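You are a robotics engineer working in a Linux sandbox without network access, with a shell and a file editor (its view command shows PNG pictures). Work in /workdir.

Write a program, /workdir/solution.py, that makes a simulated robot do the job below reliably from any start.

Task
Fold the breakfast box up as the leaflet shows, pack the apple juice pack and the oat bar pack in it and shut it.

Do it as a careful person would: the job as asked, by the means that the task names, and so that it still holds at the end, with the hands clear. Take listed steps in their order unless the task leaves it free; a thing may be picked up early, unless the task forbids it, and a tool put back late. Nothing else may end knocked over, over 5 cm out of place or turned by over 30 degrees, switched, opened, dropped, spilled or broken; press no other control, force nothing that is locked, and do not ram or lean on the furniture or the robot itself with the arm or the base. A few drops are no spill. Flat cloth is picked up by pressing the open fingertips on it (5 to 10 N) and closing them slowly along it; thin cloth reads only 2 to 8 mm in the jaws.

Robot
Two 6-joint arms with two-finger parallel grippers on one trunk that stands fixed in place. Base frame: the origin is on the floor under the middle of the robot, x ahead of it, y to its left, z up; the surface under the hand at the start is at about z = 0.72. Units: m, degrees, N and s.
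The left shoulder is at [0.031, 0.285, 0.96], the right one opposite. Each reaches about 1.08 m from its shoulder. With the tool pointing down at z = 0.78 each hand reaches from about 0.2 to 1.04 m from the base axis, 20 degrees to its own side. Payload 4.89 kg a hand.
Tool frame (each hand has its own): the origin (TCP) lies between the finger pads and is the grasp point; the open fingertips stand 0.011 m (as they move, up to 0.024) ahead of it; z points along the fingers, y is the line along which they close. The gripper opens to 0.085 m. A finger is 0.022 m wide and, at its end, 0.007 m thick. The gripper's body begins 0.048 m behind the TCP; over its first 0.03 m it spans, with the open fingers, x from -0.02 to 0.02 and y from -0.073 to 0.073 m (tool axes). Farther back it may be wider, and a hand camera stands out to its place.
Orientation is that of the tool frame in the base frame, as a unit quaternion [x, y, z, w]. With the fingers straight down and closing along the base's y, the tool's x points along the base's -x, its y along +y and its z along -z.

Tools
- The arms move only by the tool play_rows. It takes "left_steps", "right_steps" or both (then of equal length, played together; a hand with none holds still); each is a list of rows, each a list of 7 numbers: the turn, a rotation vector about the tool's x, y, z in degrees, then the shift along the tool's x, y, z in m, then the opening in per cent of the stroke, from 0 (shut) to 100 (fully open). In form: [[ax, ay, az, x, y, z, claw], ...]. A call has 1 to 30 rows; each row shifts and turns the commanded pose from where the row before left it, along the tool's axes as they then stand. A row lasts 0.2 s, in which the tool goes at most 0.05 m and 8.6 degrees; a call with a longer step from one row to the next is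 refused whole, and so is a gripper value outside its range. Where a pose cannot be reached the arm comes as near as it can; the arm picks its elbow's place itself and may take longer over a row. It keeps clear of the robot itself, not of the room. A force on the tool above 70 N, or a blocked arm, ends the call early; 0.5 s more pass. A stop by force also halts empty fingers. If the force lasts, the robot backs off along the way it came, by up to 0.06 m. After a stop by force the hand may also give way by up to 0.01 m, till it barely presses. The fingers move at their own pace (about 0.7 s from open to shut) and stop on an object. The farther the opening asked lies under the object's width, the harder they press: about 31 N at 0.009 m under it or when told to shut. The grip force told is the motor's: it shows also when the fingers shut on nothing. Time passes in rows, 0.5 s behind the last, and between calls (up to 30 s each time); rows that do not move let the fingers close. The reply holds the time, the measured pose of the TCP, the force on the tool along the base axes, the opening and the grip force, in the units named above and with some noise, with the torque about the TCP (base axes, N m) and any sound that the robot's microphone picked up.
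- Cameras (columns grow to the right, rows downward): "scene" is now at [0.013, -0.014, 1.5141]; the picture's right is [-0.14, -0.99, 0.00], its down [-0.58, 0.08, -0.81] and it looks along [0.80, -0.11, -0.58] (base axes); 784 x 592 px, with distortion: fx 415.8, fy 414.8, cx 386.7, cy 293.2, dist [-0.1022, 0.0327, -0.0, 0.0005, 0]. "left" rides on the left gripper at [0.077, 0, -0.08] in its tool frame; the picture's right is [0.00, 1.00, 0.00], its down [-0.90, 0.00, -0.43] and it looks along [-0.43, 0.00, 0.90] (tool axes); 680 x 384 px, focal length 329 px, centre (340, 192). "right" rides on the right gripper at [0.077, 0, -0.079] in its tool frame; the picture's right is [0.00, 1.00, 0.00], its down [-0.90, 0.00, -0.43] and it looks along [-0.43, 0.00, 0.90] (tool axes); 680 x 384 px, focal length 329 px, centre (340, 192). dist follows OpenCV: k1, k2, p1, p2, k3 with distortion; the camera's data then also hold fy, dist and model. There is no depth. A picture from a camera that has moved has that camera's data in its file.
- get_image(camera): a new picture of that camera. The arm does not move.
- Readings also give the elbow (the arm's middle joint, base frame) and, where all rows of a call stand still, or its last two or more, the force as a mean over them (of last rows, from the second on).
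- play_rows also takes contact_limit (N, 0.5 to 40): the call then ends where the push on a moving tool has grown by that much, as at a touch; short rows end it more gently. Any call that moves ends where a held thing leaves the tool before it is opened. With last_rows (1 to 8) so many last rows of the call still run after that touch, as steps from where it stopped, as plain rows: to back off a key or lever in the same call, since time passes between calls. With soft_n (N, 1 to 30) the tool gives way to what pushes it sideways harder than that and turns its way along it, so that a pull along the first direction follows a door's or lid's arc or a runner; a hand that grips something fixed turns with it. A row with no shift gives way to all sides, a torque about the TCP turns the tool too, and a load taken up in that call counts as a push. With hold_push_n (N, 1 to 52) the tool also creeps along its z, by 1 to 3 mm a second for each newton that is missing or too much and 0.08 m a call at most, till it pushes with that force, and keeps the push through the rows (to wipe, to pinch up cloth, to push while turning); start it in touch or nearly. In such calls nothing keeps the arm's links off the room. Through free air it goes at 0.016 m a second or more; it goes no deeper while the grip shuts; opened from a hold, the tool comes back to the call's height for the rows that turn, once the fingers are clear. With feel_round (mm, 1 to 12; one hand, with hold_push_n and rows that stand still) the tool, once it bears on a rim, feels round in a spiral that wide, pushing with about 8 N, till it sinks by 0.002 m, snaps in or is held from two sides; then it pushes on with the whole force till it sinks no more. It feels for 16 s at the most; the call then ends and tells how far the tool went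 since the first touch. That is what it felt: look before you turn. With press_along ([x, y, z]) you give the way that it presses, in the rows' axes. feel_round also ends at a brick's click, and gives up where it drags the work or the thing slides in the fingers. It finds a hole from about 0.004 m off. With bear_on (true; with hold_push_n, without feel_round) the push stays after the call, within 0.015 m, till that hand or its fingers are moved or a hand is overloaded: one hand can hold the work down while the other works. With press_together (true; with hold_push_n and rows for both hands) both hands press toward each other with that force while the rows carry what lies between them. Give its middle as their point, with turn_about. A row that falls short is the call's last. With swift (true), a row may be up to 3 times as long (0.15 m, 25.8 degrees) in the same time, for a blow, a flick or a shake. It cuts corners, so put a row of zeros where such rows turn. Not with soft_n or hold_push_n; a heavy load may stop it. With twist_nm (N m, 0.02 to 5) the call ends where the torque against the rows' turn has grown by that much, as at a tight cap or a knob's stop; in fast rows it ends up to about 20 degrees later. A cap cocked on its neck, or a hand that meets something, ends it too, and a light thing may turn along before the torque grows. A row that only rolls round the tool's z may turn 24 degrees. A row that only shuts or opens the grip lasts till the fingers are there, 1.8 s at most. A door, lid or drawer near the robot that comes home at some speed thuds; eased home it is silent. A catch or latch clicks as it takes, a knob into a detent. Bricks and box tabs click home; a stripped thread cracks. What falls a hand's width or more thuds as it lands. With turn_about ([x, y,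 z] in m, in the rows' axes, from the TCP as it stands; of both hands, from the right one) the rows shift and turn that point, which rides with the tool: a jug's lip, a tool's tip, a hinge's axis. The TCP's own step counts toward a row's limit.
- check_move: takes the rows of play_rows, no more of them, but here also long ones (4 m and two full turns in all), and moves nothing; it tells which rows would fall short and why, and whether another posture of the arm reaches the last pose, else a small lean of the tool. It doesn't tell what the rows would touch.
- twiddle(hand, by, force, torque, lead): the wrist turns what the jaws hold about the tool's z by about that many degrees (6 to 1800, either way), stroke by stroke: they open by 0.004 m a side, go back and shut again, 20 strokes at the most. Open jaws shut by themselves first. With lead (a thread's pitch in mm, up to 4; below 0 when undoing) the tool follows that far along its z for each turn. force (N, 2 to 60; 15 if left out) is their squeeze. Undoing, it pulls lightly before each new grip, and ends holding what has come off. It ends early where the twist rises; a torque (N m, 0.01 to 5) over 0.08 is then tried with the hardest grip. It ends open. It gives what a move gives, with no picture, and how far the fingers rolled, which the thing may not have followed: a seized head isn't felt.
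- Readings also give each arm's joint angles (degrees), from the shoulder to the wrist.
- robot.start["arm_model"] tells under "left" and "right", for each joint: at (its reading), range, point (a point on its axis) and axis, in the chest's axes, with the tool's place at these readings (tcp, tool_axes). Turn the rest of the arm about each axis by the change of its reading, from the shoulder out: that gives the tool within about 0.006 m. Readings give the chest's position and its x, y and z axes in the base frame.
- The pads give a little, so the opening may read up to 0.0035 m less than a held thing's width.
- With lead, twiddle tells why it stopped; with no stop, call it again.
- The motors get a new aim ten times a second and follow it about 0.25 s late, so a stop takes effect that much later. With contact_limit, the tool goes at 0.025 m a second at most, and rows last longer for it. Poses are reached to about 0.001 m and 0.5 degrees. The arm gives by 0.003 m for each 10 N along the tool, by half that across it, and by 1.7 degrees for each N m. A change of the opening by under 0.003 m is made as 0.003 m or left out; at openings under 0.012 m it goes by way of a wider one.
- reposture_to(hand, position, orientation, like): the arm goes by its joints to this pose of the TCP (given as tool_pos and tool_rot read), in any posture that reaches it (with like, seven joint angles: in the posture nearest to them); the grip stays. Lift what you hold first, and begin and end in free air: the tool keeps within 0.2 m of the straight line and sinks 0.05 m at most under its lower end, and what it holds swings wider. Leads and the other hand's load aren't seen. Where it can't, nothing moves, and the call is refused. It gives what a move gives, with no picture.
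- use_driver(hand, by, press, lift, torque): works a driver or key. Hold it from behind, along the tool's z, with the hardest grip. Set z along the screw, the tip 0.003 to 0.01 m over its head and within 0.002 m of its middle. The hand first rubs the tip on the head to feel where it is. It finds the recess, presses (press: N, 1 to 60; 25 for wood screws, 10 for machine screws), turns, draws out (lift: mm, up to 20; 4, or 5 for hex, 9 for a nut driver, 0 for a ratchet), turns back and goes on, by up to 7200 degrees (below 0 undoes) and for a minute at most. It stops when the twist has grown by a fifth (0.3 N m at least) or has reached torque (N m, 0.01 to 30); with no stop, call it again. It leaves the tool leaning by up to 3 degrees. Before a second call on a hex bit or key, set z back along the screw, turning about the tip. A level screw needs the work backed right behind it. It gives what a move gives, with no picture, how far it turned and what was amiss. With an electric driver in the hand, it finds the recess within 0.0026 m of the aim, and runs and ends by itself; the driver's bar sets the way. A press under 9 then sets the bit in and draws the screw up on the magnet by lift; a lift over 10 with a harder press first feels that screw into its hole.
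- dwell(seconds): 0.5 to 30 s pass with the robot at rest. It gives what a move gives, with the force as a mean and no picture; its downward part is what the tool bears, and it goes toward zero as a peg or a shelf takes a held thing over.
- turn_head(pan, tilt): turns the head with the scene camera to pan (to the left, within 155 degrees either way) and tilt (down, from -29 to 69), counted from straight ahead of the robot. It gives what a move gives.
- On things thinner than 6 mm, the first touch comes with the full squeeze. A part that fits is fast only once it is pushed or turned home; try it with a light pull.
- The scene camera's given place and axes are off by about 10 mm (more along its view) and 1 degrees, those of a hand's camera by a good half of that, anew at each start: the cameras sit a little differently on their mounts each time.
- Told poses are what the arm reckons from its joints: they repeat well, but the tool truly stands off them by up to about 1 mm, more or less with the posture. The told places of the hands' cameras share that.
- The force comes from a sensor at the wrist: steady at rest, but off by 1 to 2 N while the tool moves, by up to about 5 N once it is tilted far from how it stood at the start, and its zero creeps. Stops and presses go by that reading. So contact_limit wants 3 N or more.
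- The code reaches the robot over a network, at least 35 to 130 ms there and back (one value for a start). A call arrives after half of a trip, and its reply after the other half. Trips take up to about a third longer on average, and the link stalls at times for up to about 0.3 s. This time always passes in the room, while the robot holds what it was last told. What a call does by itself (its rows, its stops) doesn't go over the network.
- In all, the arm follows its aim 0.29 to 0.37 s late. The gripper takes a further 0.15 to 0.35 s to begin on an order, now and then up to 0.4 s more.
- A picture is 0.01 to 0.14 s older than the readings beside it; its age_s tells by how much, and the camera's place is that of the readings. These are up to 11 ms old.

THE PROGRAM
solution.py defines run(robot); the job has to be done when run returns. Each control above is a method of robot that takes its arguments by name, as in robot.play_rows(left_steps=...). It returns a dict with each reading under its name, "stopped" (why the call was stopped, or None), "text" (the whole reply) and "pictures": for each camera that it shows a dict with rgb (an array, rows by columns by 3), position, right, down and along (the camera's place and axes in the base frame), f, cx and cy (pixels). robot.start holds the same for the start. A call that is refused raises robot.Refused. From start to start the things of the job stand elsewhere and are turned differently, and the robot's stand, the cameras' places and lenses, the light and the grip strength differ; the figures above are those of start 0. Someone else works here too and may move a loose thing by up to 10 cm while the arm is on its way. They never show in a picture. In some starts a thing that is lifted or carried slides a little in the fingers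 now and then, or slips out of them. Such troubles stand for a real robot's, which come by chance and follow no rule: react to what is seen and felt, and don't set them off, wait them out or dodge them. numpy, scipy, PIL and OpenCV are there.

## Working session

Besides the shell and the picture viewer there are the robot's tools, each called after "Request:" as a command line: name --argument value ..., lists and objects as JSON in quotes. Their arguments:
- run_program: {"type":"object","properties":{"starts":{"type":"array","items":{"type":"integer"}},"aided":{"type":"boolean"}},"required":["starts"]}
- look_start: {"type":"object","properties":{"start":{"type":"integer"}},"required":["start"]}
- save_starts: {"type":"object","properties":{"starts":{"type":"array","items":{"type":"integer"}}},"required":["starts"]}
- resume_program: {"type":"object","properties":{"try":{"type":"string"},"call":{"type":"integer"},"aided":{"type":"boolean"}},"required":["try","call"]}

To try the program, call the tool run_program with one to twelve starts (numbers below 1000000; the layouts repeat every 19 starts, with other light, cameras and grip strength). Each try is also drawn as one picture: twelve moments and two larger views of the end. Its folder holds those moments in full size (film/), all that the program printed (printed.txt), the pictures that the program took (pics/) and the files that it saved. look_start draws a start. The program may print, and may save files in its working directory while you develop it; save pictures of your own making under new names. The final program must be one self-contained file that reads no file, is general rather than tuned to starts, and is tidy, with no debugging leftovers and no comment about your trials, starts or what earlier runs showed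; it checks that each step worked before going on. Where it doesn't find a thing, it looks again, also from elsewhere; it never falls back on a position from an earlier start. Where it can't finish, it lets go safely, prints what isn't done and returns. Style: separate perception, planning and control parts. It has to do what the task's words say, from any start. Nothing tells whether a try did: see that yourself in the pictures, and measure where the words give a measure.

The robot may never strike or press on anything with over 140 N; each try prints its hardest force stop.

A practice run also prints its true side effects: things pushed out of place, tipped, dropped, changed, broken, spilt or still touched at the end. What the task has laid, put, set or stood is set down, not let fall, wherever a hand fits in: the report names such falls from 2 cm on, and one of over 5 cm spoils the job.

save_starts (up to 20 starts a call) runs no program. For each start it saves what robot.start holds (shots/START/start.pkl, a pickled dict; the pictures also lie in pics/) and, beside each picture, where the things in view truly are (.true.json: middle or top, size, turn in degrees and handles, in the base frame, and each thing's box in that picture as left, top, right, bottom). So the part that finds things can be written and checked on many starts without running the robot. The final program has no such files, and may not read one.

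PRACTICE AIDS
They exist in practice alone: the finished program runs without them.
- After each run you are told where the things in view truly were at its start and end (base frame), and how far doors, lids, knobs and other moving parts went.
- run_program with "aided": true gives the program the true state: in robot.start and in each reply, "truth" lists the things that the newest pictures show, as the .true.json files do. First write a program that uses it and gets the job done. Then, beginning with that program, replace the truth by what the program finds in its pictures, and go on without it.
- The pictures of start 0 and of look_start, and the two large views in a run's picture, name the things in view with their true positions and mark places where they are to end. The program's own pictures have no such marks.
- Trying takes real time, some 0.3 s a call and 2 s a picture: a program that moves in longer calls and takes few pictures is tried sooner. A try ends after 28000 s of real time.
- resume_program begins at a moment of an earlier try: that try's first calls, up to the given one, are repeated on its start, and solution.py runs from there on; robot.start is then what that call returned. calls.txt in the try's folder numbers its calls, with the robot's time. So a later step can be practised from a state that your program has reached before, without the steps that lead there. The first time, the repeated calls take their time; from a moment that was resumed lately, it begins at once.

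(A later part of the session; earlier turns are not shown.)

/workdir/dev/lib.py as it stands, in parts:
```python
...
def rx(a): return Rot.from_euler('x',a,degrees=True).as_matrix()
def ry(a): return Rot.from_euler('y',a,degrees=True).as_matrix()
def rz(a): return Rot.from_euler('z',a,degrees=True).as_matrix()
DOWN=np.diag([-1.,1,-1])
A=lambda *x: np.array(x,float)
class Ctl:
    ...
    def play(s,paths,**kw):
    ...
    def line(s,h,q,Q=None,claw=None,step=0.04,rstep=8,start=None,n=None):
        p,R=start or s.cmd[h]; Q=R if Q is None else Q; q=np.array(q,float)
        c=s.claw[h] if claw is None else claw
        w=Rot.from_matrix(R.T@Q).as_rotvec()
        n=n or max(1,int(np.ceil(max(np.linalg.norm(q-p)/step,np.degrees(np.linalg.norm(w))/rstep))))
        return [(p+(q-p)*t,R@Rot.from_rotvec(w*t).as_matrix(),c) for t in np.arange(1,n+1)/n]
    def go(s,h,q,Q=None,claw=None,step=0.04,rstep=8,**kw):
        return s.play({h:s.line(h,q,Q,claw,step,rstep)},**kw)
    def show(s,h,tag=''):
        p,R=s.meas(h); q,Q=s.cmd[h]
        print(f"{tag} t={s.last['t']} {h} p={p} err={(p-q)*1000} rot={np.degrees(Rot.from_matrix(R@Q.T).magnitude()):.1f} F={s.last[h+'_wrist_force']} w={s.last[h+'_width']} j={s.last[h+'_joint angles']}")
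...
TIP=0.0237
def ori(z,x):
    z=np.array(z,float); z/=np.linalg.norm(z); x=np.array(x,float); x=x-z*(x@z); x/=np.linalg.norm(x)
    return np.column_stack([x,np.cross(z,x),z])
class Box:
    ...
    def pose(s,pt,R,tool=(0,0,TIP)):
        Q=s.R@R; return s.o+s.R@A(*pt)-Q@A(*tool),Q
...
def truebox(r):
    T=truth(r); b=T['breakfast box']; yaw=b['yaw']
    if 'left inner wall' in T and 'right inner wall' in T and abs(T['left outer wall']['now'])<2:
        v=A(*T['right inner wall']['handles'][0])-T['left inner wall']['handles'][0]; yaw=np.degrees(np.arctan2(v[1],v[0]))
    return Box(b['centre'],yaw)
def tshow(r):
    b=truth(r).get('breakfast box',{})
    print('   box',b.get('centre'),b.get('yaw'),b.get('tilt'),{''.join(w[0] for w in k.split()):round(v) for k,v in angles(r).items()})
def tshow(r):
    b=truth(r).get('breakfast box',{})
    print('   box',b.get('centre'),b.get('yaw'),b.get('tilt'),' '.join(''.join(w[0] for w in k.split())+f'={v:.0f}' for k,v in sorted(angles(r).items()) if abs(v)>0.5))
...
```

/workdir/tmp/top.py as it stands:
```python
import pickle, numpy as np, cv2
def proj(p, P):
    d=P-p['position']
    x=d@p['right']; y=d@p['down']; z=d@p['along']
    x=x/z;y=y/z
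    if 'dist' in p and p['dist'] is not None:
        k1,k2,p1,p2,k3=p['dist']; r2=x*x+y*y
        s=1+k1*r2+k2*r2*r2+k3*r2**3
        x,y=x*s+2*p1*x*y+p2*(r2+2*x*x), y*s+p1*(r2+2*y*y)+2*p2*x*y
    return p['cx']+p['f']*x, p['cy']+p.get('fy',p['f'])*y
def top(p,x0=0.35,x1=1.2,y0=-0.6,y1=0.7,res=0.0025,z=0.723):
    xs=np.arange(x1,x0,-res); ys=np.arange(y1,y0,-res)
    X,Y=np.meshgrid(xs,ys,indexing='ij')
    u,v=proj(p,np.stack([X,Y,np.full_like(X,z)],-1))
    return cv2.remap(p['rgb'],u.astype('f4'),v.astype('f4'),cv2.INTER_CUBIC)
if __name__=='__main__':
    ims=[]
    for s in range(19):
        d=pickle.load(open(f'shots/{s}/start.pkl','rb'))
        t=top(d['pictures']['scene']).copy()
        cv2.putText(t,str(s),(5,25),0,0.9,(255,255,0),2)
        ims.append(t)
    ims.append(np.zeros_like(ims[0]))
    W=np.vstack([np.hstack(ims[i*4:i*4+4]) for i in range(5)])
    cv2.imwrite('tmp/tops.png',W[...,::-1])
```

Request:
run_program --starts '[17]' --aided true

```text
start 17: the program ran to its end; ended at 20 s after 11 calls; force stops 0; side effects: togo is still touched; picture: runs/009_start17/film.png
truly, at the start (base frame, m): breakfast box middle [0.597, 0.054, 0.721], turned -90.0 degrees; apple juice pack middle [0.688, 0.334, 0.736], turned 81.0 degrees; breakfast box inside top [0.601, 0.054, 0.723], turned -90.0 degrees; oat bar pack middle [0.837, -0.156, 0.729], turned 22.0 degrees; green hopper middle [0.64, 0.515, 0.767], turned -83.0 degrees; breakfast box right inner wall middle [0.596, -0.149, 0.721], turned to 0.0 degrees (shut 90.0, open 0.0); breakfast box right wall top middle [0.596, -0.112, 0.721], turned to 0.0 degrees (shut 90.0, open 0.0); hopper lid middle [0.535, 0.5, 0.733], turned -80.0 degrees; breakfast box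 left inner wall middle [0.598, 0.257, 0.721], turned to 0.0 degrees (shut 90.0, open 0.0); breakfast box right outer wall middle [0.596, -0.074, 0.721], turned to -0.0 degrees (shut 90.0, open 0.0); chute middle [0.63, 0.62, 0.762], turned -85.0 degrees; breakfast box left wall top middle [0.598, 0.22, 0.721], turned to 0.0 degrees (shut 90.0, open 0.0); breakfast box right back ear middle [0.688, -0.063, 0.721], turned to 0.0 degrees (shut 90.0, open 0.0); breakfast box right front ear middle [0.504, -0.062, 0.721], turned to -0.0 degrees (shut 90.0, open 0.0); paddle wheel middle [0.531, 0.603, 0.738], turned 8.0 degrees; breakfast box left outer wall middle [0.598, 0.182, 0.721], turned to -0.0 degrees (shut 90.0, open 0.0)
truly, at the end (base frame, m): breakfast box middle [0.598, 0.054, 0.721], turned -90.0 degrees; apple juice pack middle [0.688, 0.334, 0.736], turned 81.0 degrees; oat bar pack middle [0.837, -0.156, 0.729], turned 22.0 degrees; breakfast box front wall middle [0.505, 0.054, 0.722], turned to 0.6 degrees (shut 90.0, open 0.0); breakfast box left outer wall middle [0.598, 0.182, 0.722], turned to 0.0 degrees (shut 90.0, open 0.0); breakfast box right front ear middle [0.506, -0.062, 0.722], turned to 0.0 degrees (shut 90.0, open 0.0); breakfast box back wall middle [0.692, 0.055, 0.721], turned to 0.0 degrees (shut 90.0, open 0.0); breakfast box left front ear middle [0.506, 0.17, 0.722], turned to 0.0 degrees (shut 90.0, open 0.0); breakfast box left back ear middle [0.69, 0.171, 0.722], turned to 0.0 degrees (shut 90.0, open 0.0); breakfast box left wall top middle [0.598, 0.22, 0.722], turned to -0.0 degrees (shut 90.0, open 0.0); breakfast box right outer wall middle [0.599, -0.074, 0.721], turned to 0.0 degrees (shut 90.0, open 0.0); breakfast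 box left inner wall middle [0.598, 0.258, 0.722], turned to -0.0 degrees (shut 90.0, open 0.0); breakfast box right inner wall middle [0.599, -0.149, 0.722], turned to -0.0 degrees (shut 90.0, open 0.0); breakfast box left lid wing middle [0.784, 0.163, 0.722], turned to 0.0 degrees (shut 90.0, open 0.0); breakfast box lid middle [0.784, 0.055, 0.721], turned to -0.0 degrees (shut 90.0, open 0.0); breakfast box right back ear middle [0.691, -0.062, 0.722], turned to 0.0 degrees (shut 90.0, open 0.0)
truly, parts that move: breakfast box right inner wall turns from 90 (shut) to 0 (open) degrees: 0 at the start, 0 to 0 on the way, -0 at the end; breakfast box right wall top turns from 90 (shut) to 0 (open) degrees: 0 at the start, 0 to 0 on the way, -0 at the end; breakfast box left inner wall turns from 90 (shut) to 0 (open) degrees: 0 at the start, 0 to 0 on the way, -0 at the end; breakfast box right outer wall turns from 90 (shut) to 0 (open) degrees: -0 at the start, -0 to -0 on the way, 0 at the end; breakfast box left wall top turns from 90 (shut) to 0 (open) degrees: 0 at the start, 0 to 0 on the way, -0 at the end; breakfast box right back ear turns from 90 (shut) to 0 (open) degrees: 0 at the start, 0 to 0 on the way, 0 at the end; breakfast box right front ear turns from 90 (shut) to 0 (open) degrees: -0 at the start, -0 to -0 on the way, 0 at the end; breakfast box left outer wall turns from 90 (shut) to 0 (open) degrees: -0 at the start, -0 to -0 on the way, 0 at the end
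  STOP stopped in row 4 (left hand): the force on the tool changed by as much as was asked; the commanded pose now lies on the row's line, as far along as the tool got
 t=5.4 l p=[0.5974 0.1083 0.7485] e=[0. 0. 0.] r=0.0 F=[-0.7, -0.5, 0.5] w=0.0
 t=7.8 l p=[0.5974 0.1083 0.748 ] e=[ 0.   0.  -0.5] r=0.4 F=[-6.0, -1.1, 21.0] w=0.0
 t=8.8 r p=[0.5043 0.0044 0.7403] e=[-0.3 -0.   1. ] r=0.2 F=[0.2, -0.4, -0.2] w=0.0853
  STOP stopped in row 10 (right hand): the force on the tool changed by as much as was asked; the commanded pose now lies on the row's line, as far along as the tool got
 t=11.4 r p=[0.5038 0.0042 0.7338] e=[0. 0. 0.] r=0.0 F=[0.1, 0.0, 0.1] w=0.0853
z0 0.0003583882443000119
 t=13.3 r p=[0.5123 0.0046 0.7331] e=[-1.2  0.2 -0. ] r=0.6 F=[-5.3, -1.7, 2.9] w=0.0853
   box [0.598, 0.054, 0.721] -90.0 0 
 t=15.1 r p=[0.5245 0.0045 0.77  ] e=[-0.3  0.2 -0. ] r=0.2 F=[0.4, -0.1, 0.1] w=0.0853
   box [0.598, 0.054, 0.721] -90.0 0 fw=1
 t=16.0 r p=[0.5105 0.0041 0.7795] e=[ 0.2 -0.3 -0.3] r=0.2 F=[0.3, 0.6, 0.5] w=0.0853
   box [0.598, 0.054, 0.721] -90.0 0 fw=1
   box [0.598, 0.054, 0.721] -90.0 0 fw=1
   box [0.598, 0.054, 0.721] -90.0 0 fw=1
```

```bash
cd /workdir && cat > solution.py <<'EOF'
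import sys,os,time,pickle
sys.path.insert(0,'/workdir/dev')
from lib import *
def run(robot):
    c=Ctl(robot)
    B=truebox(robot.start)
    D=rx(40)@ori([0,0,-1],[0,-1,0])@rz(0)
    D=ori([0,0.64,-0.77],[1,0,0]); sg=np.sign(D[2,1]); print(D)
    F=(0,sg*0.0065,TIP)
    RL=ry(-35)@ori([0,0,-1],[-1,0,0])
    c.play({'left':c.line('left',*B.pose([-0.04,0.03,0.04],RL),claw=0),'right':c.line('right',*B.pose([0.05,-0.22,0.03],D,F),claw=0)})
    c.go('left',*B.pose([-0.04,0.03,0.013],RL))
    c.go('left',*B.pose([-0.04,0.03,0.0],RL),step=0.002,contact_limit=4); c.show('left')
    c.go('left',c.cmd['left'][0]+[0,0,-0.002]); c.show('left')
    c.go('left',c.cmd['left'][0]+[-0.045,0,0],step=0.004); c.show('left'); tshow(c.last)
    c.last=robot.play_rows(left_steps=[[0]*7]*8,hold_push_n=20,bear_on=True,press_along=list(c.cmd['left'][1].T@A(0,0,-1))); c.show('left'); tshow(c.last)
    B=truebox(c.last)
    c.go('right',*B.pose([0.05,-0.14,-0.008],D,F))
    r=0.058
    def P(th): 
        t=np.radians(th); return (*B.pose([0.05,-0.059-r*np.cos(t)-0.0015*np.sin(t),0.0015+r*np.sin(t)-0.0015*np.cos(t)],D,F),0)
    c.play({'right':[P(-15)]}); c.last=robot.dwell(seconds=1); c.show('right','base'); robot.get_image(camera='right')
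    cur=-15
    for th in (-8,-4,0,4,10,20,0,40,20,0,60,40,20,90,70,50,30):
        n=int(abs(th-cur)/6)+1
        c.play({'right':[P(t) for t in np.linspace(cur,th,n+1)[1:]]+[P(th)]*3}); cur=th
        print(th,c.last['right_wrist_force'],end=''); tshow(c.last)
    c.last=robot.dwell(seconds=10); tshow(c.last)
    r=robot.get_image(camera='right'); tshow(r)
EOF
```

```text
(no output)
```

Request:
run_program --starts '[17]' --aided true

```text
start 17: the program ran to its end; ended at 63 s after 29 calls; force stops 0; side effects: togo is still touched; picture: runs/010_start17/film.png
truly, at the start (base frame, m): breakfast box middle [0.597, 0.054, 0.721], turned -90.0 degrees; apple juice pack middle [0.688, 0.334, 0.736], turned 81.0 degrees; breakfast box inside top [0.601, 0.054, 0.723], turned -90.0 degrees; oat bar pack middle [0.837, -0.156, 0.729], turned 22.0 degrees; green hopper middle [0.64, 0.515, 0.767], turned -83.0 degrees; breakfast box right inner wall middle [0.596, -0.149, 0.721], turned to 0.0 degrees (shut 90.0, open 0.0); breakfast box right wall top middle [0.596, -0.112, 0.721], turned to 0.0 degrees (shut 90.0, open 0.0); hopper lid middle [0.535, 0.5, 0.733], turned -80.0 degrees; breakfast box left inner wall middle [0.598, 0.257, 0.721], turned to 0.0 degrees (shut 90.0, open 0.0); breakfast box right outer wall middle [0.596, -0.074, 0.721], turned to -0.0 degrees (shut 90.0, open 0.0); chute middle [0.63, 0.62, 0.762], turned -85.0 degrees; breakfast box left wall top middle [0.598, 0.22, 0.721], turned to 0.0 degrees (shut 90.0, open 0.0); breakfast box right back ear middle [0.688, -0.063, 0.721], turned to 0.0 degrees (shut 90.0, open 0.0); breakfast box right front ear middle [0.504, -0.062, 0.721], turned to -0.0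 degrees (shut 90.0, open 0.0); paddle wheel middle [0.531, 0.603, 0.738], turned 8.0 degrees; breakfast box left outer wall middle [0.598, 0.182, 0.721], turned to -0.0 degrees (shut 90.0, open 0.0)
truly, at the end (base frame, m): breakfast box middle [0.567, 0.052, 0.721], turned -87.0 degrees; apple juice pack middle [0.688, 0.334, 0.736], turned 81.0 degrees; breakfast box inside top [0.571, 0.052, 0.723], turned -87.0 degrees; oat bar pack middle [0.837, -0.156, 0.729], turned 22.0 degrees; breakfast box front wall middle [0.483, 0.046, 0.744], turned to 41.2 degrees (shut 90.0, open 0.0); breakfast box left outer wall middle [0.56, 0.179, 0.722], turned to 0.0 degrees (shut 90.0, open 0.0); breakfast box right front ear middle [0.491, -0.07, 0.743], turned to 0.0 degrees (shut 90.0, open 0.0); breakfast box back wall middle [0.661, 0.057, 0.721], turned to 0.0 degrees (shut 90.0, open 0.0); breakfast box left back ear middle [0.652, 0.173, 0.722], turned to 0.0 degrees (shut 90.0, open 0.0); breakfast box left wall top middle [0.557, 0.217, 0.722], turned to -0.0 degrees (shut 90.0, open 0.0); breakfast box left front ear middle [0.476, 0.163, 0.743], turned to 0.0 degrees (shut 90.0, open 0.0); breakfast box left inner wall middle [0.555, 0.254, 0.722], turned to -0.0 degrees (shut 90.0, open 0.0); breakfast box right outer wall middle [0.575, -0.076, 0.722], turned to 0.0 degrees (shut 90.0, open 0.0); breakfast box left lid wing middle [0.746, 0.17, 0.722], turned to 0.0 degrees (shut 90.0, open 0.0); breakfast box lid middle [0.752, 0.063, 0.721], turned to -0.0 degrees (shut 90.0, open 0.0); breakfast box right back ear middle [0.666, -0.059, 0.722], turned to 0.0 degrees (shut 90.0, open 0.0)
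truly, parts that move: breakfast box right inner wall turns from 90 (shut) to 0 (open) degrees: 0 at the start, 0 to 0 on the way, 0 at the end; breakfast box right wall top turns from 90 (shut) to 0 (open) degrees: 0 at the start, 0 to 0 on the way, 0 at the end; breakfast box left inner wall turns from 90 (shut) to 0 (open) degrees: 0 at the start, 0 to 0 on the way, -0 at the end; breakfast box right outer wall turns from 90 (shut) to 0 (open) degrees: -0 at the start, -0 to -0 on the way, 0 at the end; breakfast box left wall top turns from 90 (shut) to 0 (open) degrees: 0 at the start, 0 to 0 on the way, -0 at the end; breakfast box right back ear turns from 90 (shut) to 0 (open) degrees: 0 at the start, 0 to 0 on the way, 0 at the end; breakfast box right front ear turns from 90 (shut) to 0 (open) degrees: -0 at the start, -0 to -0 on the way, 0 at the end; breakfast box left outer wall turns from 90 (shut) to 0 (open) degrees: -0 at the start, -0 to -0 on the way, 0 at the end
[[ 1.      0.      0.    ]
 [ 0.     -0.769   0.6392]
 [ 0.     -0.6392 -0.769 ]]
  STOP stopped in row 4 (left hand): the force on the tool changed by as much as was asked; the commanded pose now lies on the row's line, as far along as the tool got
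 t=5.7 l p=[0.6273 0.1077 0.7485] e=[0. 0. 0.] r=0.0 F=[-0.5, -0.6, 0.3] w=0.0
 t=6.6 l p=[0.6273 0.1078 0.7484] e=[0.  0.1 1.9] r=0.1 F=[-2.1, -0.9, 4.9] w=0.0
 t=9.7 l p=[0.5841 0.1082 0.7484] e=[1.8 0.5 1.9] r=0.3 F=[1.1, 0.0, 5.1] w=0.0
   box [0.563, 0.052, 0.721] -89.0 0 
 t=12.0 l p=[0.5838 0.1085 0.748 ] e=[1.5 0.8 1.5] r=0.6 F=[-2.7, -1.1, 20.1] w=0.0
   box [0.563, 0.052, 0.721] -89.0 0 
base t=15.6 r p=[ 0.4285 -0.0005  0.7189] e=[-0.6 -0.2 -0.2] r=0.4 F=[-4.2, -0.3, 0.4] w=0.0
-8 [-0.7, -0.4, -1.3]   box [0.566, 0.052, 0.721] -87.0 0 fw=7
-4 [-0.6, 0.3, -1.3]   box [0.566, 0.052, 0.721] -87.0 0 fw=10
0 [-0.8, 0.0, -1.9]   box [0.566, 0.052, 0.721] -87.0 0 fw=12
4 [-1.3, 0.0, -2.3]   box [0.566, 0.052, 0.722] -87.0 0 fw=15
10 [-1.0, 0.3, -2.6]   box [0.566, 0.052, 0.722] -87.0 0 fw=19
20 [-2.2, 0.0, -2.3]   box [0.566, 0.052, 0.722] -87.0 0 fw=28
0 [-1.5, -0.1, 1.7]   box [0.566, 0.052, 0.721] -87.0 0 fw=13
40 [-2.6, -0.6, -1.3]   box [0.567, 0.052, 0.721] -87.0 0 fw=42
20 [-4.1, -0.4, 2.8]   box [0.567, 0.052, 0.721] -87.0 0 fw=27
0 [-0.1, -0.2, 1.4]   box [0.567, 0.052, 0.721] -87.0 0 fw=18
60 [-2.3, -0.6, -0.5]   box [0.567, 0.052, 0.721] -87.0 0 fw=58
40 [-2.4, -0.2, 1.1]   box [0.567, 0.052, 0.721] -87.0 0 fw=41
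20 [0.0, 0.4, 1.5]   box [0.567, 0.052, 0.721] -87.0 0 fw=28
90 [-2.6, -1.0, 1.5]   box [0.567, 0.052, 0.721] -87.0 0 fw=83
70 [-1.2, -0.1, 0.6]   box [0.567, 0.052, 0.721] -87.0 0 fw=67
50 [-1.0, 0.4, 1.3]   box [0.567, 0.052, 0.721] -87.0 0 fw=50
30 [0.4, -0.1, 1.4]   box [0.567, 0.052, 0.721] -87.0 0 fw=41
   box [0.567, 0.052, 0.721] -87.0 0 fw=41
   box [0.567, 0.052, 0.721] -87.0 0 fw=41
```

```bash
cd /workdir && cat > solution.py <<'EOF'
import sys,os,time,pickle
sys.path.insert(0,'/workdir/dev')
from lib import *
def run(robot):
    c=Ctl(robot)
    B=truebox(c.last)
    D=ori([0,0.64,-0.77],[1,0,0]); sg=np.sign(D[2,1])
    r=0.058
    def P(th): 
        t=np.radians(th); 
        F=(0,sg*0.0065*np.clip((130-th)/40,-1,1),TIP)
        return (*B.pose([0.05,-0.059-r*np.cos(t)-0.0015*np.sin(t),0.0015+r*np.sin(t)-0.0015*np.cos(t)],D,F),0)
    cur=30
    for th,dw in ((90,10),(30,0),(110,0),(40,0),(130,0),(50,0),(150,0),(55,0),(165,0),(60,0),(175,0),(60,5)):
        n=int(abs(th-cur)/6)+1
        c.play({'right':[P(t) for t in np.linspace(cur,th,n+1)[1:]]+[P(th)]*3}); cur=th
        if dw: c.last=robot.dwell(seconds=dw)
        print(th,c.last['right_wrist_force'],end=''); tshow(c.last)
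        if th==175: robot.get_image(camera='right')
    r=robot.get_image(camera='right'); tshow(r)
EOF
tail -3 runs/010_start17/calls.txt
```

```text
27 52.3 s play_rows
28 63.0 s dwell
29 63.1 s get_image
```

Request:
resume_program --try "010_start17" --call 28 --aided true

```text
start 17: the program ran to its end; ended at 133 s after 16 calls; force stops 0; side effects: togo is still touched; togo front is still touched; picture: runs/011_start17/film.png
truly, at the start (base frame, m): breakfast box middle [0.597, 0.054, 0.721], turned -90.0 degrees; apple juice pack middle [0.688, 0.334, 0.736], turned 81.0 degrees; breakfast box inside top [0.601, 0.054, 0.723], turned -90.0 degrees; oat bar pack middle [0.837, -0.156, 0.729], turned 22.0 degrees; green hopper middle [0.64, 0.515, 0.767], turned -83.0 degrees; breakfast box right inner wall middle [0.596, -0.149, 0.721], turned to 0.0 degrees (shut 90.0, open 0.0); breakfast box right wall top middle [0.596, -0.112, 0.721], turned to 0.0 degrees (shut 90.0, open 0.0); hopper lid middle [0.535, 0.5, 0.733], turned -80.0 degrees; breakfast box left inner wall middle [0.598, 0.257, 0.721], turned to 0.0 degrees (shut 90.0, open 0.0); breakfast box right outer wall middle [0.596, -0.074, 0.721], turned to -0.0 degrees (shut 90.0, open 0.0); chute middle [0.63, 0.62, 0.762], turned -85.0 degrees; breakfast box left wall top middle [0.598, 0.22, 0.721], turned to 0.0 degrees (shut 90.0, open 0.0); breakfast box right back ear middle [0.688, -0.063, 0.721], turned to 0.0 degrees (shut 90.0, open 0.0); breakfast box right front ear middle [0.504, -0.062, 0.721], turned to -0.0 degrees (shut 90.0, open 0.0); paddle wheel middle [0.531, 0.603, 0.738], turned 8.0 degrees; breakfast box left outer wall middle [0.598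, 0.182, 0.721], turned to -0.0 degrees (shut 90.0, open 0.0)
truly, at the end (base frame, m): breakfast box middle [0.576, 0.05, 0.721], turned -78.0 degrees; apple juice pack middle [0.688, 0.334, 0.736], turned 81.0 degrees; breakfast box inside top [0.58, 0.051, 0.723], turned -78.0 degrees; oat bar pack middle [0.837, -0.156, 0.729], turned 22.0 degrees; breakfast box front wall middle [0.547, 0.044, 0.74], turned to 147.8 degrees (shut 90.0, open 0.0); breakfast box left outer wall middle [0.549, 0.175, 0.722], turned to 0.0 degrees (shut 90.0, open 0.0); breakfast box left front ear middle [0.514, 0.149, 0.754], turned to -41.6 degrees (shut 90.0, open 0.0); breakfast box back wall middle [0.668, 0.07, 0.722], turned to 0.0 degrees (shut 90.0, open 0.0); breakfast box left back ear middle [0.642, 0.184, 0.722], turned to 0.2 degrees (shut 90.0, open 0.0); breakfast box left wall top middle [0.541, 0.212, 0.722], turned to -0.0 degrees (shut 90.0, open 0.0); breakfast box right front ear middle [0.56, -0.065, 0.754], turned to -41.9 degrees (shut 90.0, open 0.0); breakfast box left inner wall middle [0.533, 0.249, 0.722], turned to -0.0 degrees (shut 90.0, open 0.0); breakfast box right outer wall middle [0.604, -0.075, 0.722], turned to 0.1 degrees (shut 90.0, open 0.0); breakfast box left lid wing middle [0.735, 0.195, 0.722], turned to 0.0 degrees (shut 90.0, open 0.0); breakfast box lid middle [0.758, 0.09, 0.722], turned to -0.0 degrees (shut 90.0, open 0.0); breakfast box right back ear middle [0.691, -0.044, 0.722], turned to 0.1 degrees (shut 90.0, open 0.0)
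truly, parts that move: breakfast box right inner wall turns from 90 (shut) to 0 (open) degrees: 0 at the start, 0 to 0 on the way, -0 at the end; breakfast box right wall top turns from 90 (shut) to 0 (open) degrees: 0 at the start, 0 to 0 on the way, 0 at the end; breakfast box left inner wall turns from 90 (shut) to 0 (open) degrees: 0 at the start, 0 to 0 on the way, -0 at the end; breakfast box right outer wall turns from 90 (shut) to 0 (open) degrees: -0 at the start, -0 to 0.1 on the way, 0.1 at the end; breakfast box left wall top turns from 90 (shut) to 0 (open) degrees: 0 at the start, 0 to 0 on the way, -0 at the end; breakfast box right back ear turns from 90 (shut) to 0 (open) degrees: 0 at the start, 0 to 0.1 on the way, 0.1 at the end; breakfast box right front ear turns from 90 (shut) to 0 (open) degrees: -0 at the start, -72.7 to -0 on the way, -41.9 at the end; breakfast box left outer wall turns from 90 (shut) to 0 (open) degrees: -0 at the start, -0 to 0.1 on the way, 0 at the end
90 [-2.8, -0.3, 0.0]   box [0.567, 0.052, 0.721] -86.0 0 fw=89
30 [0.5, 0.4, 1.7]   box [0.567, 0.052, 0.721] -86.0 0 fw=51
110 [-3.0, 0.4, 0.8]   box [0.567, 0.052, 0.721] -86.0 0 fw=109
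40 [-0.1, 0.8, 1.6]   box [0.567, 0.052, 0.721] -86.0 0 fw=57
130 [-7.0, -4.6, 5.7]   box [0.571, 0.052, 0.721] -84.0 0 fw=123
50 [0.9, 0.5, 1.8]   box [0.571, 0.052, 0.721] -84.0 0 fw=65
150 [-9.6, -3.7, 18.1]   box [0.574, 0.051, 0.721] -80.0 0 fw=135 lfe=-1 rfe=-1
55 [0.8, 0.0, 1.1]   box [0.573, 0.051, 0.721] -80.0 0 fw=73 lfe=-1 rfe=-1
165 [-4.5, 0.7, 18.9]   box [0.576, 0.051, 0.721] -78.0 0 fw=148 lfe=-30 rfe=-30
60 [-0.5, -0.3, 1.5]   box [0.576, 0.051, 0.721] -78.0 0 fw=146 lfe=-28 rfe=-28
175 [-7.4, 0.5, 18.2]   box [0.576, 0.05, 0.721] -78.0 0 fw=160 lfe=-70 rfe=-73
60 [0.9, -0.6, 1.3]   box [0.576, 0.05, 0.721] -78.0 0 fw=148 lfe=-42 rfe=-42
   box [0.576, 0.05, 0.721] -78.0 0 fw=148 lfe=-42 rfe=-42
```

```bash
cd /workdir && sed -i 's/for th,dw in (.*/for th,dw in ((116,0),(50,0),(116,3),(55,0),(116,10),(55,0),(116,30),(60,0),(116,30),(60,0),(60,20),(116,0),(60,0),(90,0),(60,0)):/' solution.py
```

```text
(no output)
```

Request:
resume_program --try "010_start17" --call 28 --aided true

```text
start 17: the program ran to its end; ended at 208 s after 21 calls; force stops 0; side effects: togo is still touched; picture: runs/012_start17/film.png
truly, at the start (base frame, m): breakfast box middle [0.597, 0.054, 0.721], turned -90.0 degrees; apple juice pack middle [0.688, 0.334, 0.736], turned 81.0 degrees; breakfast box inside top [0.601, 0.054, 0.723], turned -90.0 degrees; oat bar pack middle [0.837, -0.156, 0.729], turned 22.0 degrees; green hopper middle [0.64, 0.515, 0.767], turned -83.0 degrees; breakfast box right inner wall middle [0.596, -0.149, 0.721], turned to 0.0 degrees (shut 90.0, open 0.0); breakfast box right wall top middle [0.596, -0.112, 0.721], turned to 0.0 degrees (shut 90.0, open 0.0); hopper lid middle [0.535, 0.5, 0.733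], turned -80.0 degrees; breakfast box left inner wall middle [0.598, 0.257, 0.721], turned to 0.0 degrees (shut 90.0, open 0.0); breakfast box right outer wall middle [0.596, -0.074, 0.721], turned to -0.0 degrees (shut 90.0, open 0.0); chute middle [0.63, 0.62, 0.762], turned -85.0 degrees; breakfast box left wall top middle [0.598, 0.22, 0.721], turned to 0.0 degrees (shut 90.0, open 0.0); breakfast box right back ear middle [0.688, -0.063, 0.721], turned to 0.0 degrees (shut 90.0, open 0.0); breakfast box right front ear middle [0.504, -0.062, 0.721], turned to -0.0 degrees (shut 90.0, open 0.0); paddle wheel middle [0.531, 0.603, 0.738], turned 8.0 degrees; breakfast box left outer wall middle [0.598, 0.182, 0.721], turned to -0.0 degrees (shut 90.0, open 0.0)
truly, at the end (base frame, m): breakfast box middle [0.567, 0.052, 0.721], turned -86.0 degrees; breakfast box inside top [0.571, 0.052, 0.723], turned -86.0 degrees; oat bar pack middle [0.837, -0.156, 0.729], turned 22.0 degrees; breakfast box front wall middle [0.496, 0.047, 0.753], turned to 68.0 degrees (shut 90.0, open 0.0); breakfast box left outer wall middle [0.559, 0.179, 0.721], turned to 0.0 degrees (shut 90.0, open 0.0); breakfast box right front ear middle [0.504, -0.069, 0.752], turned to 0.0 degrees (shut 90.0, open 0.0); breakfast box back wall middle [0.661, 0.058, 0.721], turned to 0.0 degrees (shut 90.0, open 0.0); breakfast box left back ear middle [0.652, 0.174, 0.722], turned to 0.0 degrees (shut 90.0, open 0.0); breakfast box left front ear middle [0.489, 0.163, 0.752], turned to 0.0 degrees (shut 90.0, open 0.0); breakfast box left wall top middle [0.557, 0.217, 0.722], turned to -0.0 degrees (shut 90.0, open 0.0); breakfast box right outer wall middle [0.576, -0.076, 0.721], turned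 to -0.0 degrees (shut 90.0, open 0.0); breakfast box left inner wall middle [0.554, 0.254, 0.722], turned to -0.0 degrees (shut 90.0, open 0.0); breakfast box right wall top middle [0.578, -0.114, 0.721], turned to 0.0 degrees (shut 90.0, open 0.0); breakfast box left lid wing middle [0.746, 0.171, 0.722], turned to 0.0 degrees (shut 90.0, open 0.0); breakfast box lid middle [0.752, 0.063, 0.721], turned to -0.0 degrees (shut 90.0, open 0.0); breakfast box right back ear middle [0.667, -0.059, 0.722], turned to 0.0 degrees (shut 90.0, open 0.0)
truly, parts that move: breakfast box right inner wall turns from 90 (shut) to 0 (open) degrees: 0 at the start, 0 to 0 on the way, 0 at the end; breakfast box right wall top turns from 90 (shut) to 0 (open) degrees: 0 at the start, 0 to 0 on the way, 0 at the end; breakfast box left inner wall turns from 90 (shut) to 0 (open) degrees: 0 at the start, 0 to 0 on the way, -0 at the end; breakfast box right outer wall turns from 90 (shut) to 0 (open) degrees: -0 at the start, -0 to -0 on the way, -0 at the end; breakfast box left wall top turns from 90 (shut) to 0 (open) degrees: 0 at the start, 0 to 0 on the way, -0 at the end; breakfast box right back ear turns from 90 (shut) to 0 (open) degrees: 0 at the start, 0 to 0 on the way, 0 at the end; breakfast box right front ear turns from 90 (shut) to 0 (open) degrees: -0 at the start, -0 to -0 on the way, 0 at the end; breakfast box left outer wall turns from 90 (shut) to 0 (open) degrees: -0 at the start, -0 to -0 on the way, 0 at the end
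116 [-3.5, -0.8, 1.1]   box [0.567, 0.052, 0.721] -86.0 0 fw=116
50 [0.7, 0.6, 1.8]   box [0.567, 0.052, 0.721] -86.0 0 fw=59
116 [-2.9, 0.0, 1.0]   box [0.567, 0.052, 0.721] -86.0 0 fw=116
55 [0.9, -0.2, 1.5]   box [0.567, 0.052, 0.721] -86.0 0 fw=67
116 [-1.7, 0.0, 2.2]   box [0.567, 0.052, 0.721] -86.0 0 fw=116
55 [0.5, 0.6, 1.9]   box [0.567, 0.052, 0.721] -86.0 0 fw=68
116 [-2.1, 0.1, 4.1]   box [0.567, 0.052, 0.721] -86.0 0 fw=116
60 [0.8, -0.1, 1.2]   box [0.567, 0.052, 0.721] -86.0 0 fw=68
116 [-2.0, 0.1, 2.9]   box [0.567, 0.052, 0.721] -86.0 0 fw=116
60 [0.8, 0.0, 1.5]   box [0.567, 0.052, 0.721] -86.0 0 fw=68
60 [0.6, -0.2, 1.4]   box [0.567, 0.052, 0.721] -86.0 0 fw=68
116 [-2.4, -0.4, 0.8]   box [0.567, 0.052, 0.721] -86.0 0 fw=116
60 [0.2, 0.0, 1.4]   box [0.567, 0.052, 0.721] -86.0 0 fw=68
90 [-0.8, -0.5, 0.3]   box [0.567, 0.052, 0.721] -86.0 0 fw=89
60 [0.9, 0.7, 1.9]   box [0.567, 0.052, 0.721] -86.0 0 fw=68
   box [0.567, 0.052, 0.721] -86.0 0 fw=68
```

```bash
cd /workdir && cat > dev/mont.py <<'EOF'
import sys,glob,os
from PIL import Image, ImageDraw
run=sys.argv[1]
run=sorted(glob.glob(f'/workdir/runs/{run}*'))[-1]
fs=sorted(f for f in glob.glob(run+'/pics/*.png') if not os.path.basename(f).startswith('000'))
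sel=sys.argv[2] if len(sys.argv)>2 else ':'
fs=eval(f'fs[{sel}]') if ':' in sel else [fs[int(i)] for i in sel.split(',')]
cols=int(sys.argv[3]) if len(sys.argv)>3 else 2
crop=eval(sys.argv[4]) if len(sys.argv)>4 else (242,200,542,370)
ims=[]
for f in fs:
    im=Image.open(f).convert('RGB')
    if 'scene' in f: im=im.crop(crop).resize((680,384),Image.LANCZOS)
    else: im=im.rotate(180)
    ImageDraw.Draw(im).text((4,4),os.path.basename(f),fill=(255,255,0))
    ims.append(im)
rows=(len(ims)+cols-1)//cols
W=Image.new('RGB',(680*cols,384*rows))
for i,im in enumerate(ims): W.paste(im,((i%cols)*680,(i//cols)*384))
W.save('/workdir/tmp/a.png'); print([os.path.basename(f) for f in fs])
EOF
python3 dev/mont.py 011
```

```text
['057_right.png', '061_right.png']
```

View /workdir/tmp/a.png

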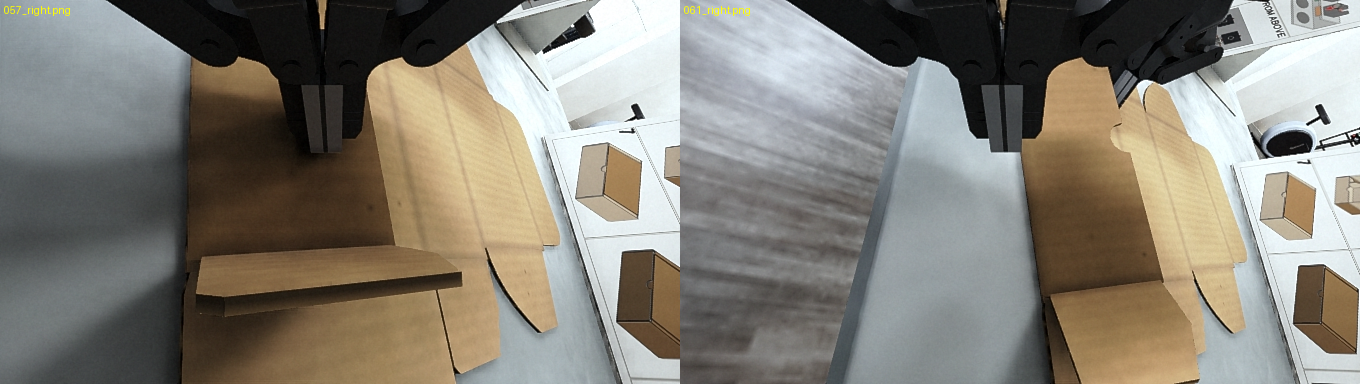

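```bash
cd /workdir && cat > solution.py <<'EOF'
import sys,os,time,pickle
sys.path.insert(0,'/workdir/dev')
from lib import *
def run(robot):
    c=Ctl(robot)
    B=truebox(robot.start)
    out=[]
    c.go('left',[0.55,0.45,1.0],DOWN)
    D=rx(-25.5)@ori([0,0,-1],[0,-1,0])
    for (x,y,z) in ((0,-0.03,0.33),(0,0.16,0.30),(0.14,0.0,0.2),(0.06,0.2,0.2),(0.06,-0.07,0.2),(0.06,0.07,0.2)):
        c.go('right',*B.pose([x,y,z],D,(0.077,0,-0.079)),claw=100); c.show('right')
        out.append(robot.get_image(camera='right')['pictures']['right'])
    pickle.dump((B.o,B.R,out),open('views.pkl','wb'))
EOF
```

```text
(no output)
```

Request:
run_program --starts '[17]' --aided true

```text
start 17: the program ran to its end; ended at 14 s after 13 calls; force stops 0; side effects: none; picture: runs/013_start17/film.png
truly, at the start (base frame, m): breakfast box middle [0.597, 0.054, 0.721], turned -90.0 degrees; apple juice pack middle [0.688, 0.334, 0.736], turned 81.0 degrees; breakfast box inside top [0.601, 0.054, 0.723], turned -90.0 degrees; oat bar pack middle [0.837, -0.156, 0.729], turned 22.0 degrees; green hopper middle [0.64, 0.515, 0.767], turned -83.0 degrees; breakfast box right inner wall middle [0.596, -0.149, 0.721], turned to 0.0 degrees (shut 90.0, open 0.0); breakfast box right wall top middle [0.596, -0.112, 0.721], turned to 0.0 degrees (shut 90.0, open 0.0); hopper lid middle [0.535, 0.5, 0.733], turned -80.0 degrees; breakfast box left inner wall middle [0.598, 0.257, 0.721], turned to 0.0 degrees (shut 90.0, open 0.0); breakfast box right outer wall middle [0.596, -0.074, 0.721], turned to -0.0 degrees (shut 90.0, open 0.0); chute middle [0.63, 0.62, 0.762], turned -85.0 degrees; breakfast box left wall top middle [0.598, 0.22, 0.721], turned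 to 0.0 degrees (shut 90.0, open 0.0); breakfast box right back ear middle [0.688, -0.063, 0.721], turned to 0.0 degrees (shut 90.0, open 0.0); breakfast box right front ear middle [0.504, -0.062, 0.721], turned to -0.0 degrees (shut 90.0, open 0.0); paddle wheel middle [0.531, 0.603, 0.738], turned 8.0 degrees; breakfast box left outer wall middle [0.598, 0.182, 0.721], turned to -0.0 degrees (shut 90.0, open 0.0)
truly, at the end (base frame, m): breakfast box middle [0.597, 0.054, 0.721], turned -90.0 degrees; apple juice pack middle [0.688, 0.334, 0.736], turned 81.0 degrees; breakfast box inside top [0.601, 0.054, 0.723], turned -90.0 degrees; oat bar pack middle [0.837, -0.156, 0.729], turned 22.0 degrees; breakfast box right outer wall middle [0.596, -0.074, 0.721], turned to -0.0 degrees (shut 90.0, open 0.0); breakfast box right back ear middle [0.688, -0.063, 0.721], turned to 0.0 degrees (shut 90.0, open 0.0); breakfast box back wall middle [0.691, 0.053, 0.721], turned to -0.0 degrees (shut 90.0, open 0.0); breakfast box right wall top middle [0.596, -0.112, 0.721], turned to 0.0 degrees (shut 90.0, open 0.0); breakfast box right front ear middle [0.504, -0.062, 0.721], turned to -0.0 degrees (shut 90.0, open 0.0); breakfast box front wall middle [0.504, 0.055, 0.721], turned to 0.0 degrees (shut 90.0, open 0.0); breakfast box right inner wall middle [0.596, -0.149, 0.721], turned to 0.0 degrees (shut 90.0, open 0.0); breakfast box right lid wing middle [0.782, -0.055, 0.721], turned to 0.0 degrees (shut 90.0, open 0.0); breakfast box lid middle [0.782, 0.053, 0.721], turned to -0.0 degrees (shut 90.0, open 0.0); breakfast box left outer wall middle [0.598, 0.182, 0.721], turned to -0.0 degrees (shut 90.0, open 0.0); breakfast box left back ear middle [0.69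, 0.17, 0.721], turned to 0.0 degrees (shut 90.0, open 0.0); breakfast box left front ear middle [0.505, 0.171, 0.721], turned to -0.0 degrees (shut 90.0, open 0.0)
truly, parts that move: breakfast box right inner wall turns from 90 (shut) to 0 (open) degrees: 0 at the start, 0 to 0 on the way, 0 at the end; breakfast box right wall top turns from 90 (shut) to 0 (open) degrees: 0 at the start, 0 to 0 on the way, 0 at the end; breakfast box left inner wall turns from 90 (shut) to 0 (open) degrees: 0 at the start, 0 to 0 on the way, 0 at the end; breakfast box right outer wall turns from 90 (shut) to 0 (open) degrees: -0 at the start, -0 to -0 on the way, -0 at the end; breakfast box left wall top turns from 90 (shut) to 0 (open) degrees: 0 at the start, 0 to 0 on the way, 0 at the end; breakfast box right back ear turns from 90 (shut) to 0 (open) degrees: 0 at the start, 0 to 0 on the way, 0 at the end; breakfast box right front ear turns from 90 (shut) to 0 (open) degrees: -0 at the start, -0 to -0 on the way, -0 at the end; breakfast box left outer wall turns from 90 (shut) to 0 (open) degrees: -0 at the start, -0 to -0 on the way, -0 at the end
 t=3.8 r p=[0.6022 0.0545 0.9454] e=[-0.3  0.5 -0.1] r=0.2 F=[1.4, 0.0, -0.7] w=0.0853
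 t=5.5 r p=[0.7072 0.053  0.9276] e=[-85.3  -0.1  12.1] r=0.2 F=[0.6, -0.2, 0.0] w=0.0853
 t=7.8 r p=[ 0.5466 -0.0858  0.8276] e=[-85.3   0.4  12.1] r=0.4 F=[1.2, 0.4, -0.4] w=0.0853
 t=10.0 r p=[ 0.747  -0.0067  0.8287] e=[-85.2   0.3  13.2] r=0.2 F=[0.0, 0.0, 0.3] w=0.0853
 t=12.2 r p=[ 0.477  -0.0055  0.8273] e=[-85.2   0.3  11.8] r=0.3 F=[0.9, 0.3, -0.8] w=0.0853
 t=13.8 r p=[ 0.6173 -0.0063  0.8284] e=[-84.9   0.2  12.9] r=0.1 F=[0.0, 0.3, 0.0] w=0.0853
```

```bash
cd /workdir && python3 dev/mont.py 013
```

```text
['003_right.png', '006_right.png', '008_right.png', '010_right.png', '013_right.png', '015_right.png']
```

View /workdir/tmp/a.png

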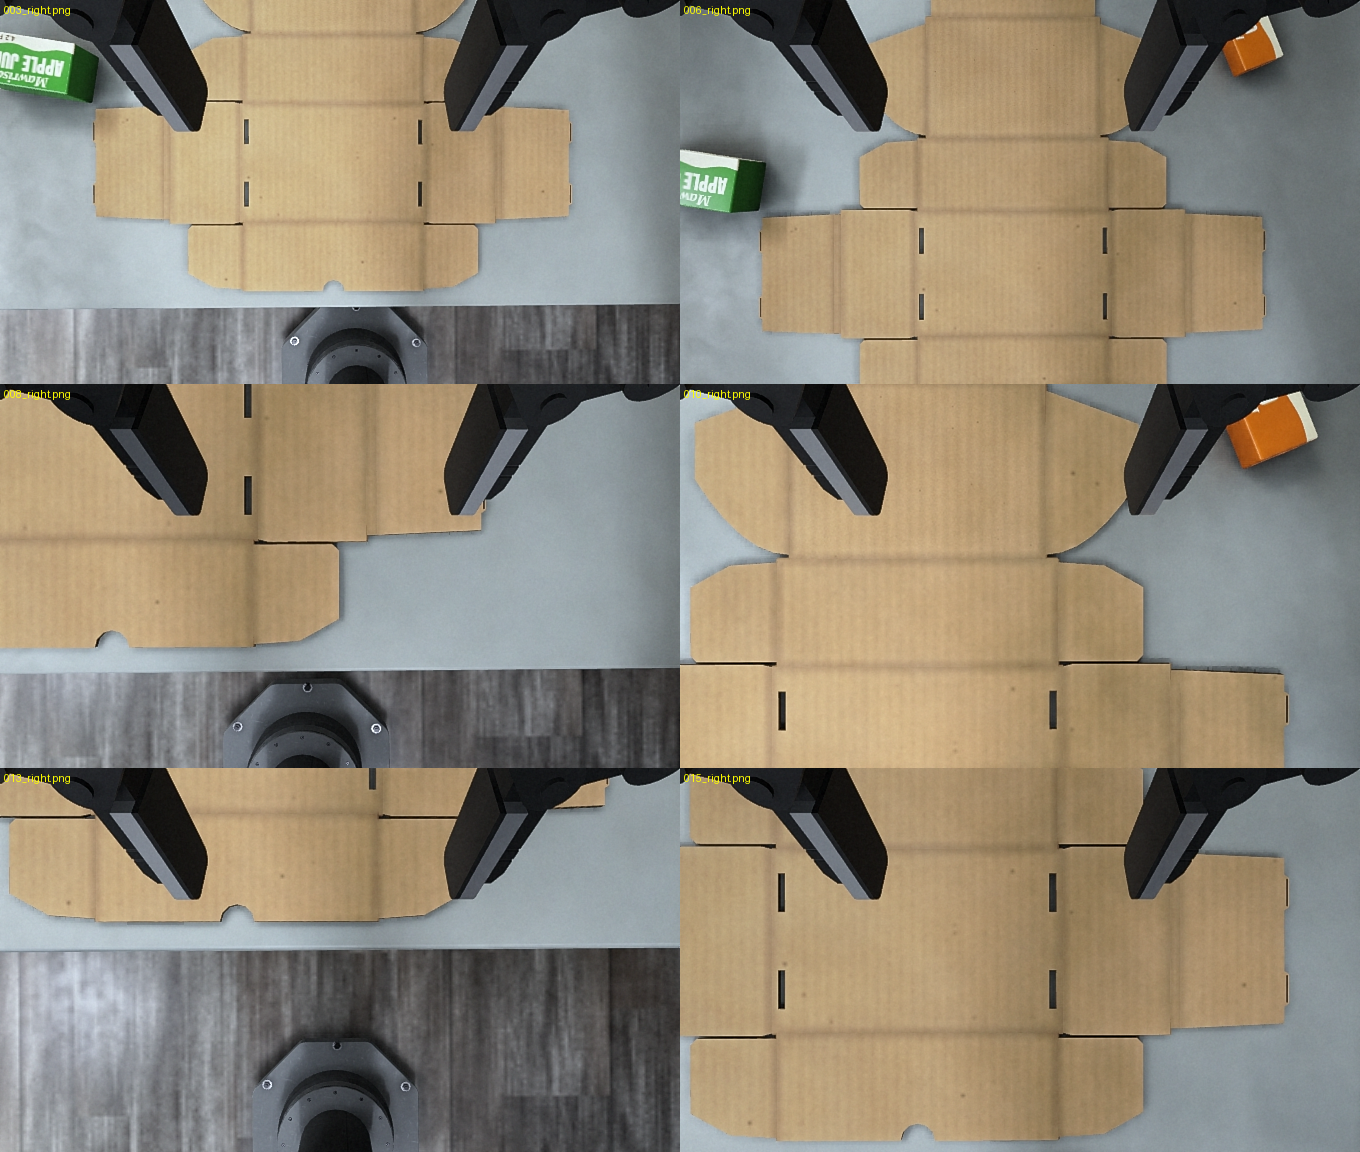

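```bash
cd /workdir && cat > tmp/rect.py <<'EOF'
import pickle,numpy as np,cv2,sys
sys.path.insert(0,'tmp')
from top import proj
o,R,out=pickle.load(open('runs/013_start17/views.pkl','rb'))
def rect(pic,x0,x1,y0,y1,res=0.00025,off=(0,0),o=o,R=R):
    xs=np.arange(x0,x1,res); ys=np.arange(y1,y0,-res)
    Y,X=np.meshgrid(ys,xs,indexing='ij')
    P=o+np.stack([X+off[0],Y+off[1],np.full_like(X,0.003)],-1)@R.T
    u,v=proj(pic,P)
    im=cv2.remap(pic['rgb'],u.astype('f4'),v.astype('f4'),cv2.INTER_CUBIC).copy()
    ov=im.copy()
    for k in np.arange(-0.3,0.35,0.01):
        x=int(round((k-x0)/res)); y=int(round((y1-k)/res))
        cv2.line(ov,(x,0),(x,3000),(0,0,255),1); cv2.line(ov,(0,y),(3000,y),(0,0,255),1)
    im=cv2.addWeighted(im,0.75,ov,0.25,0)
    for k in np.arange(-0.3,0.35,0.01):
        x=int(round((k-x0)/res)); y=int(round((y1-k)/res))
        cv2.putText(im,f'{k*1000:.0f}',(x,12),0,0.4,(255,0,0),1); cv2.putText(im,f'{k*1000:.0f}',(0,y),0,0.4,(255,0,0),1)
    return im
if __name__=='__main__':
    a=rect(out[5],-0.16,0.26,-0.14,0.10,off=(0.006,-0.001))
    cv2.imwrite('tmp/a.png',a[...,::-1])
    a=rect(out[3],-0.16,0.26,0.0,0.26,off=(0.006,-0.001))
    cv2.imwrite('tmp/b.png',a[...,::-1])
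EOF
python3 tmp/rect.py
```

```text
(no output)
```

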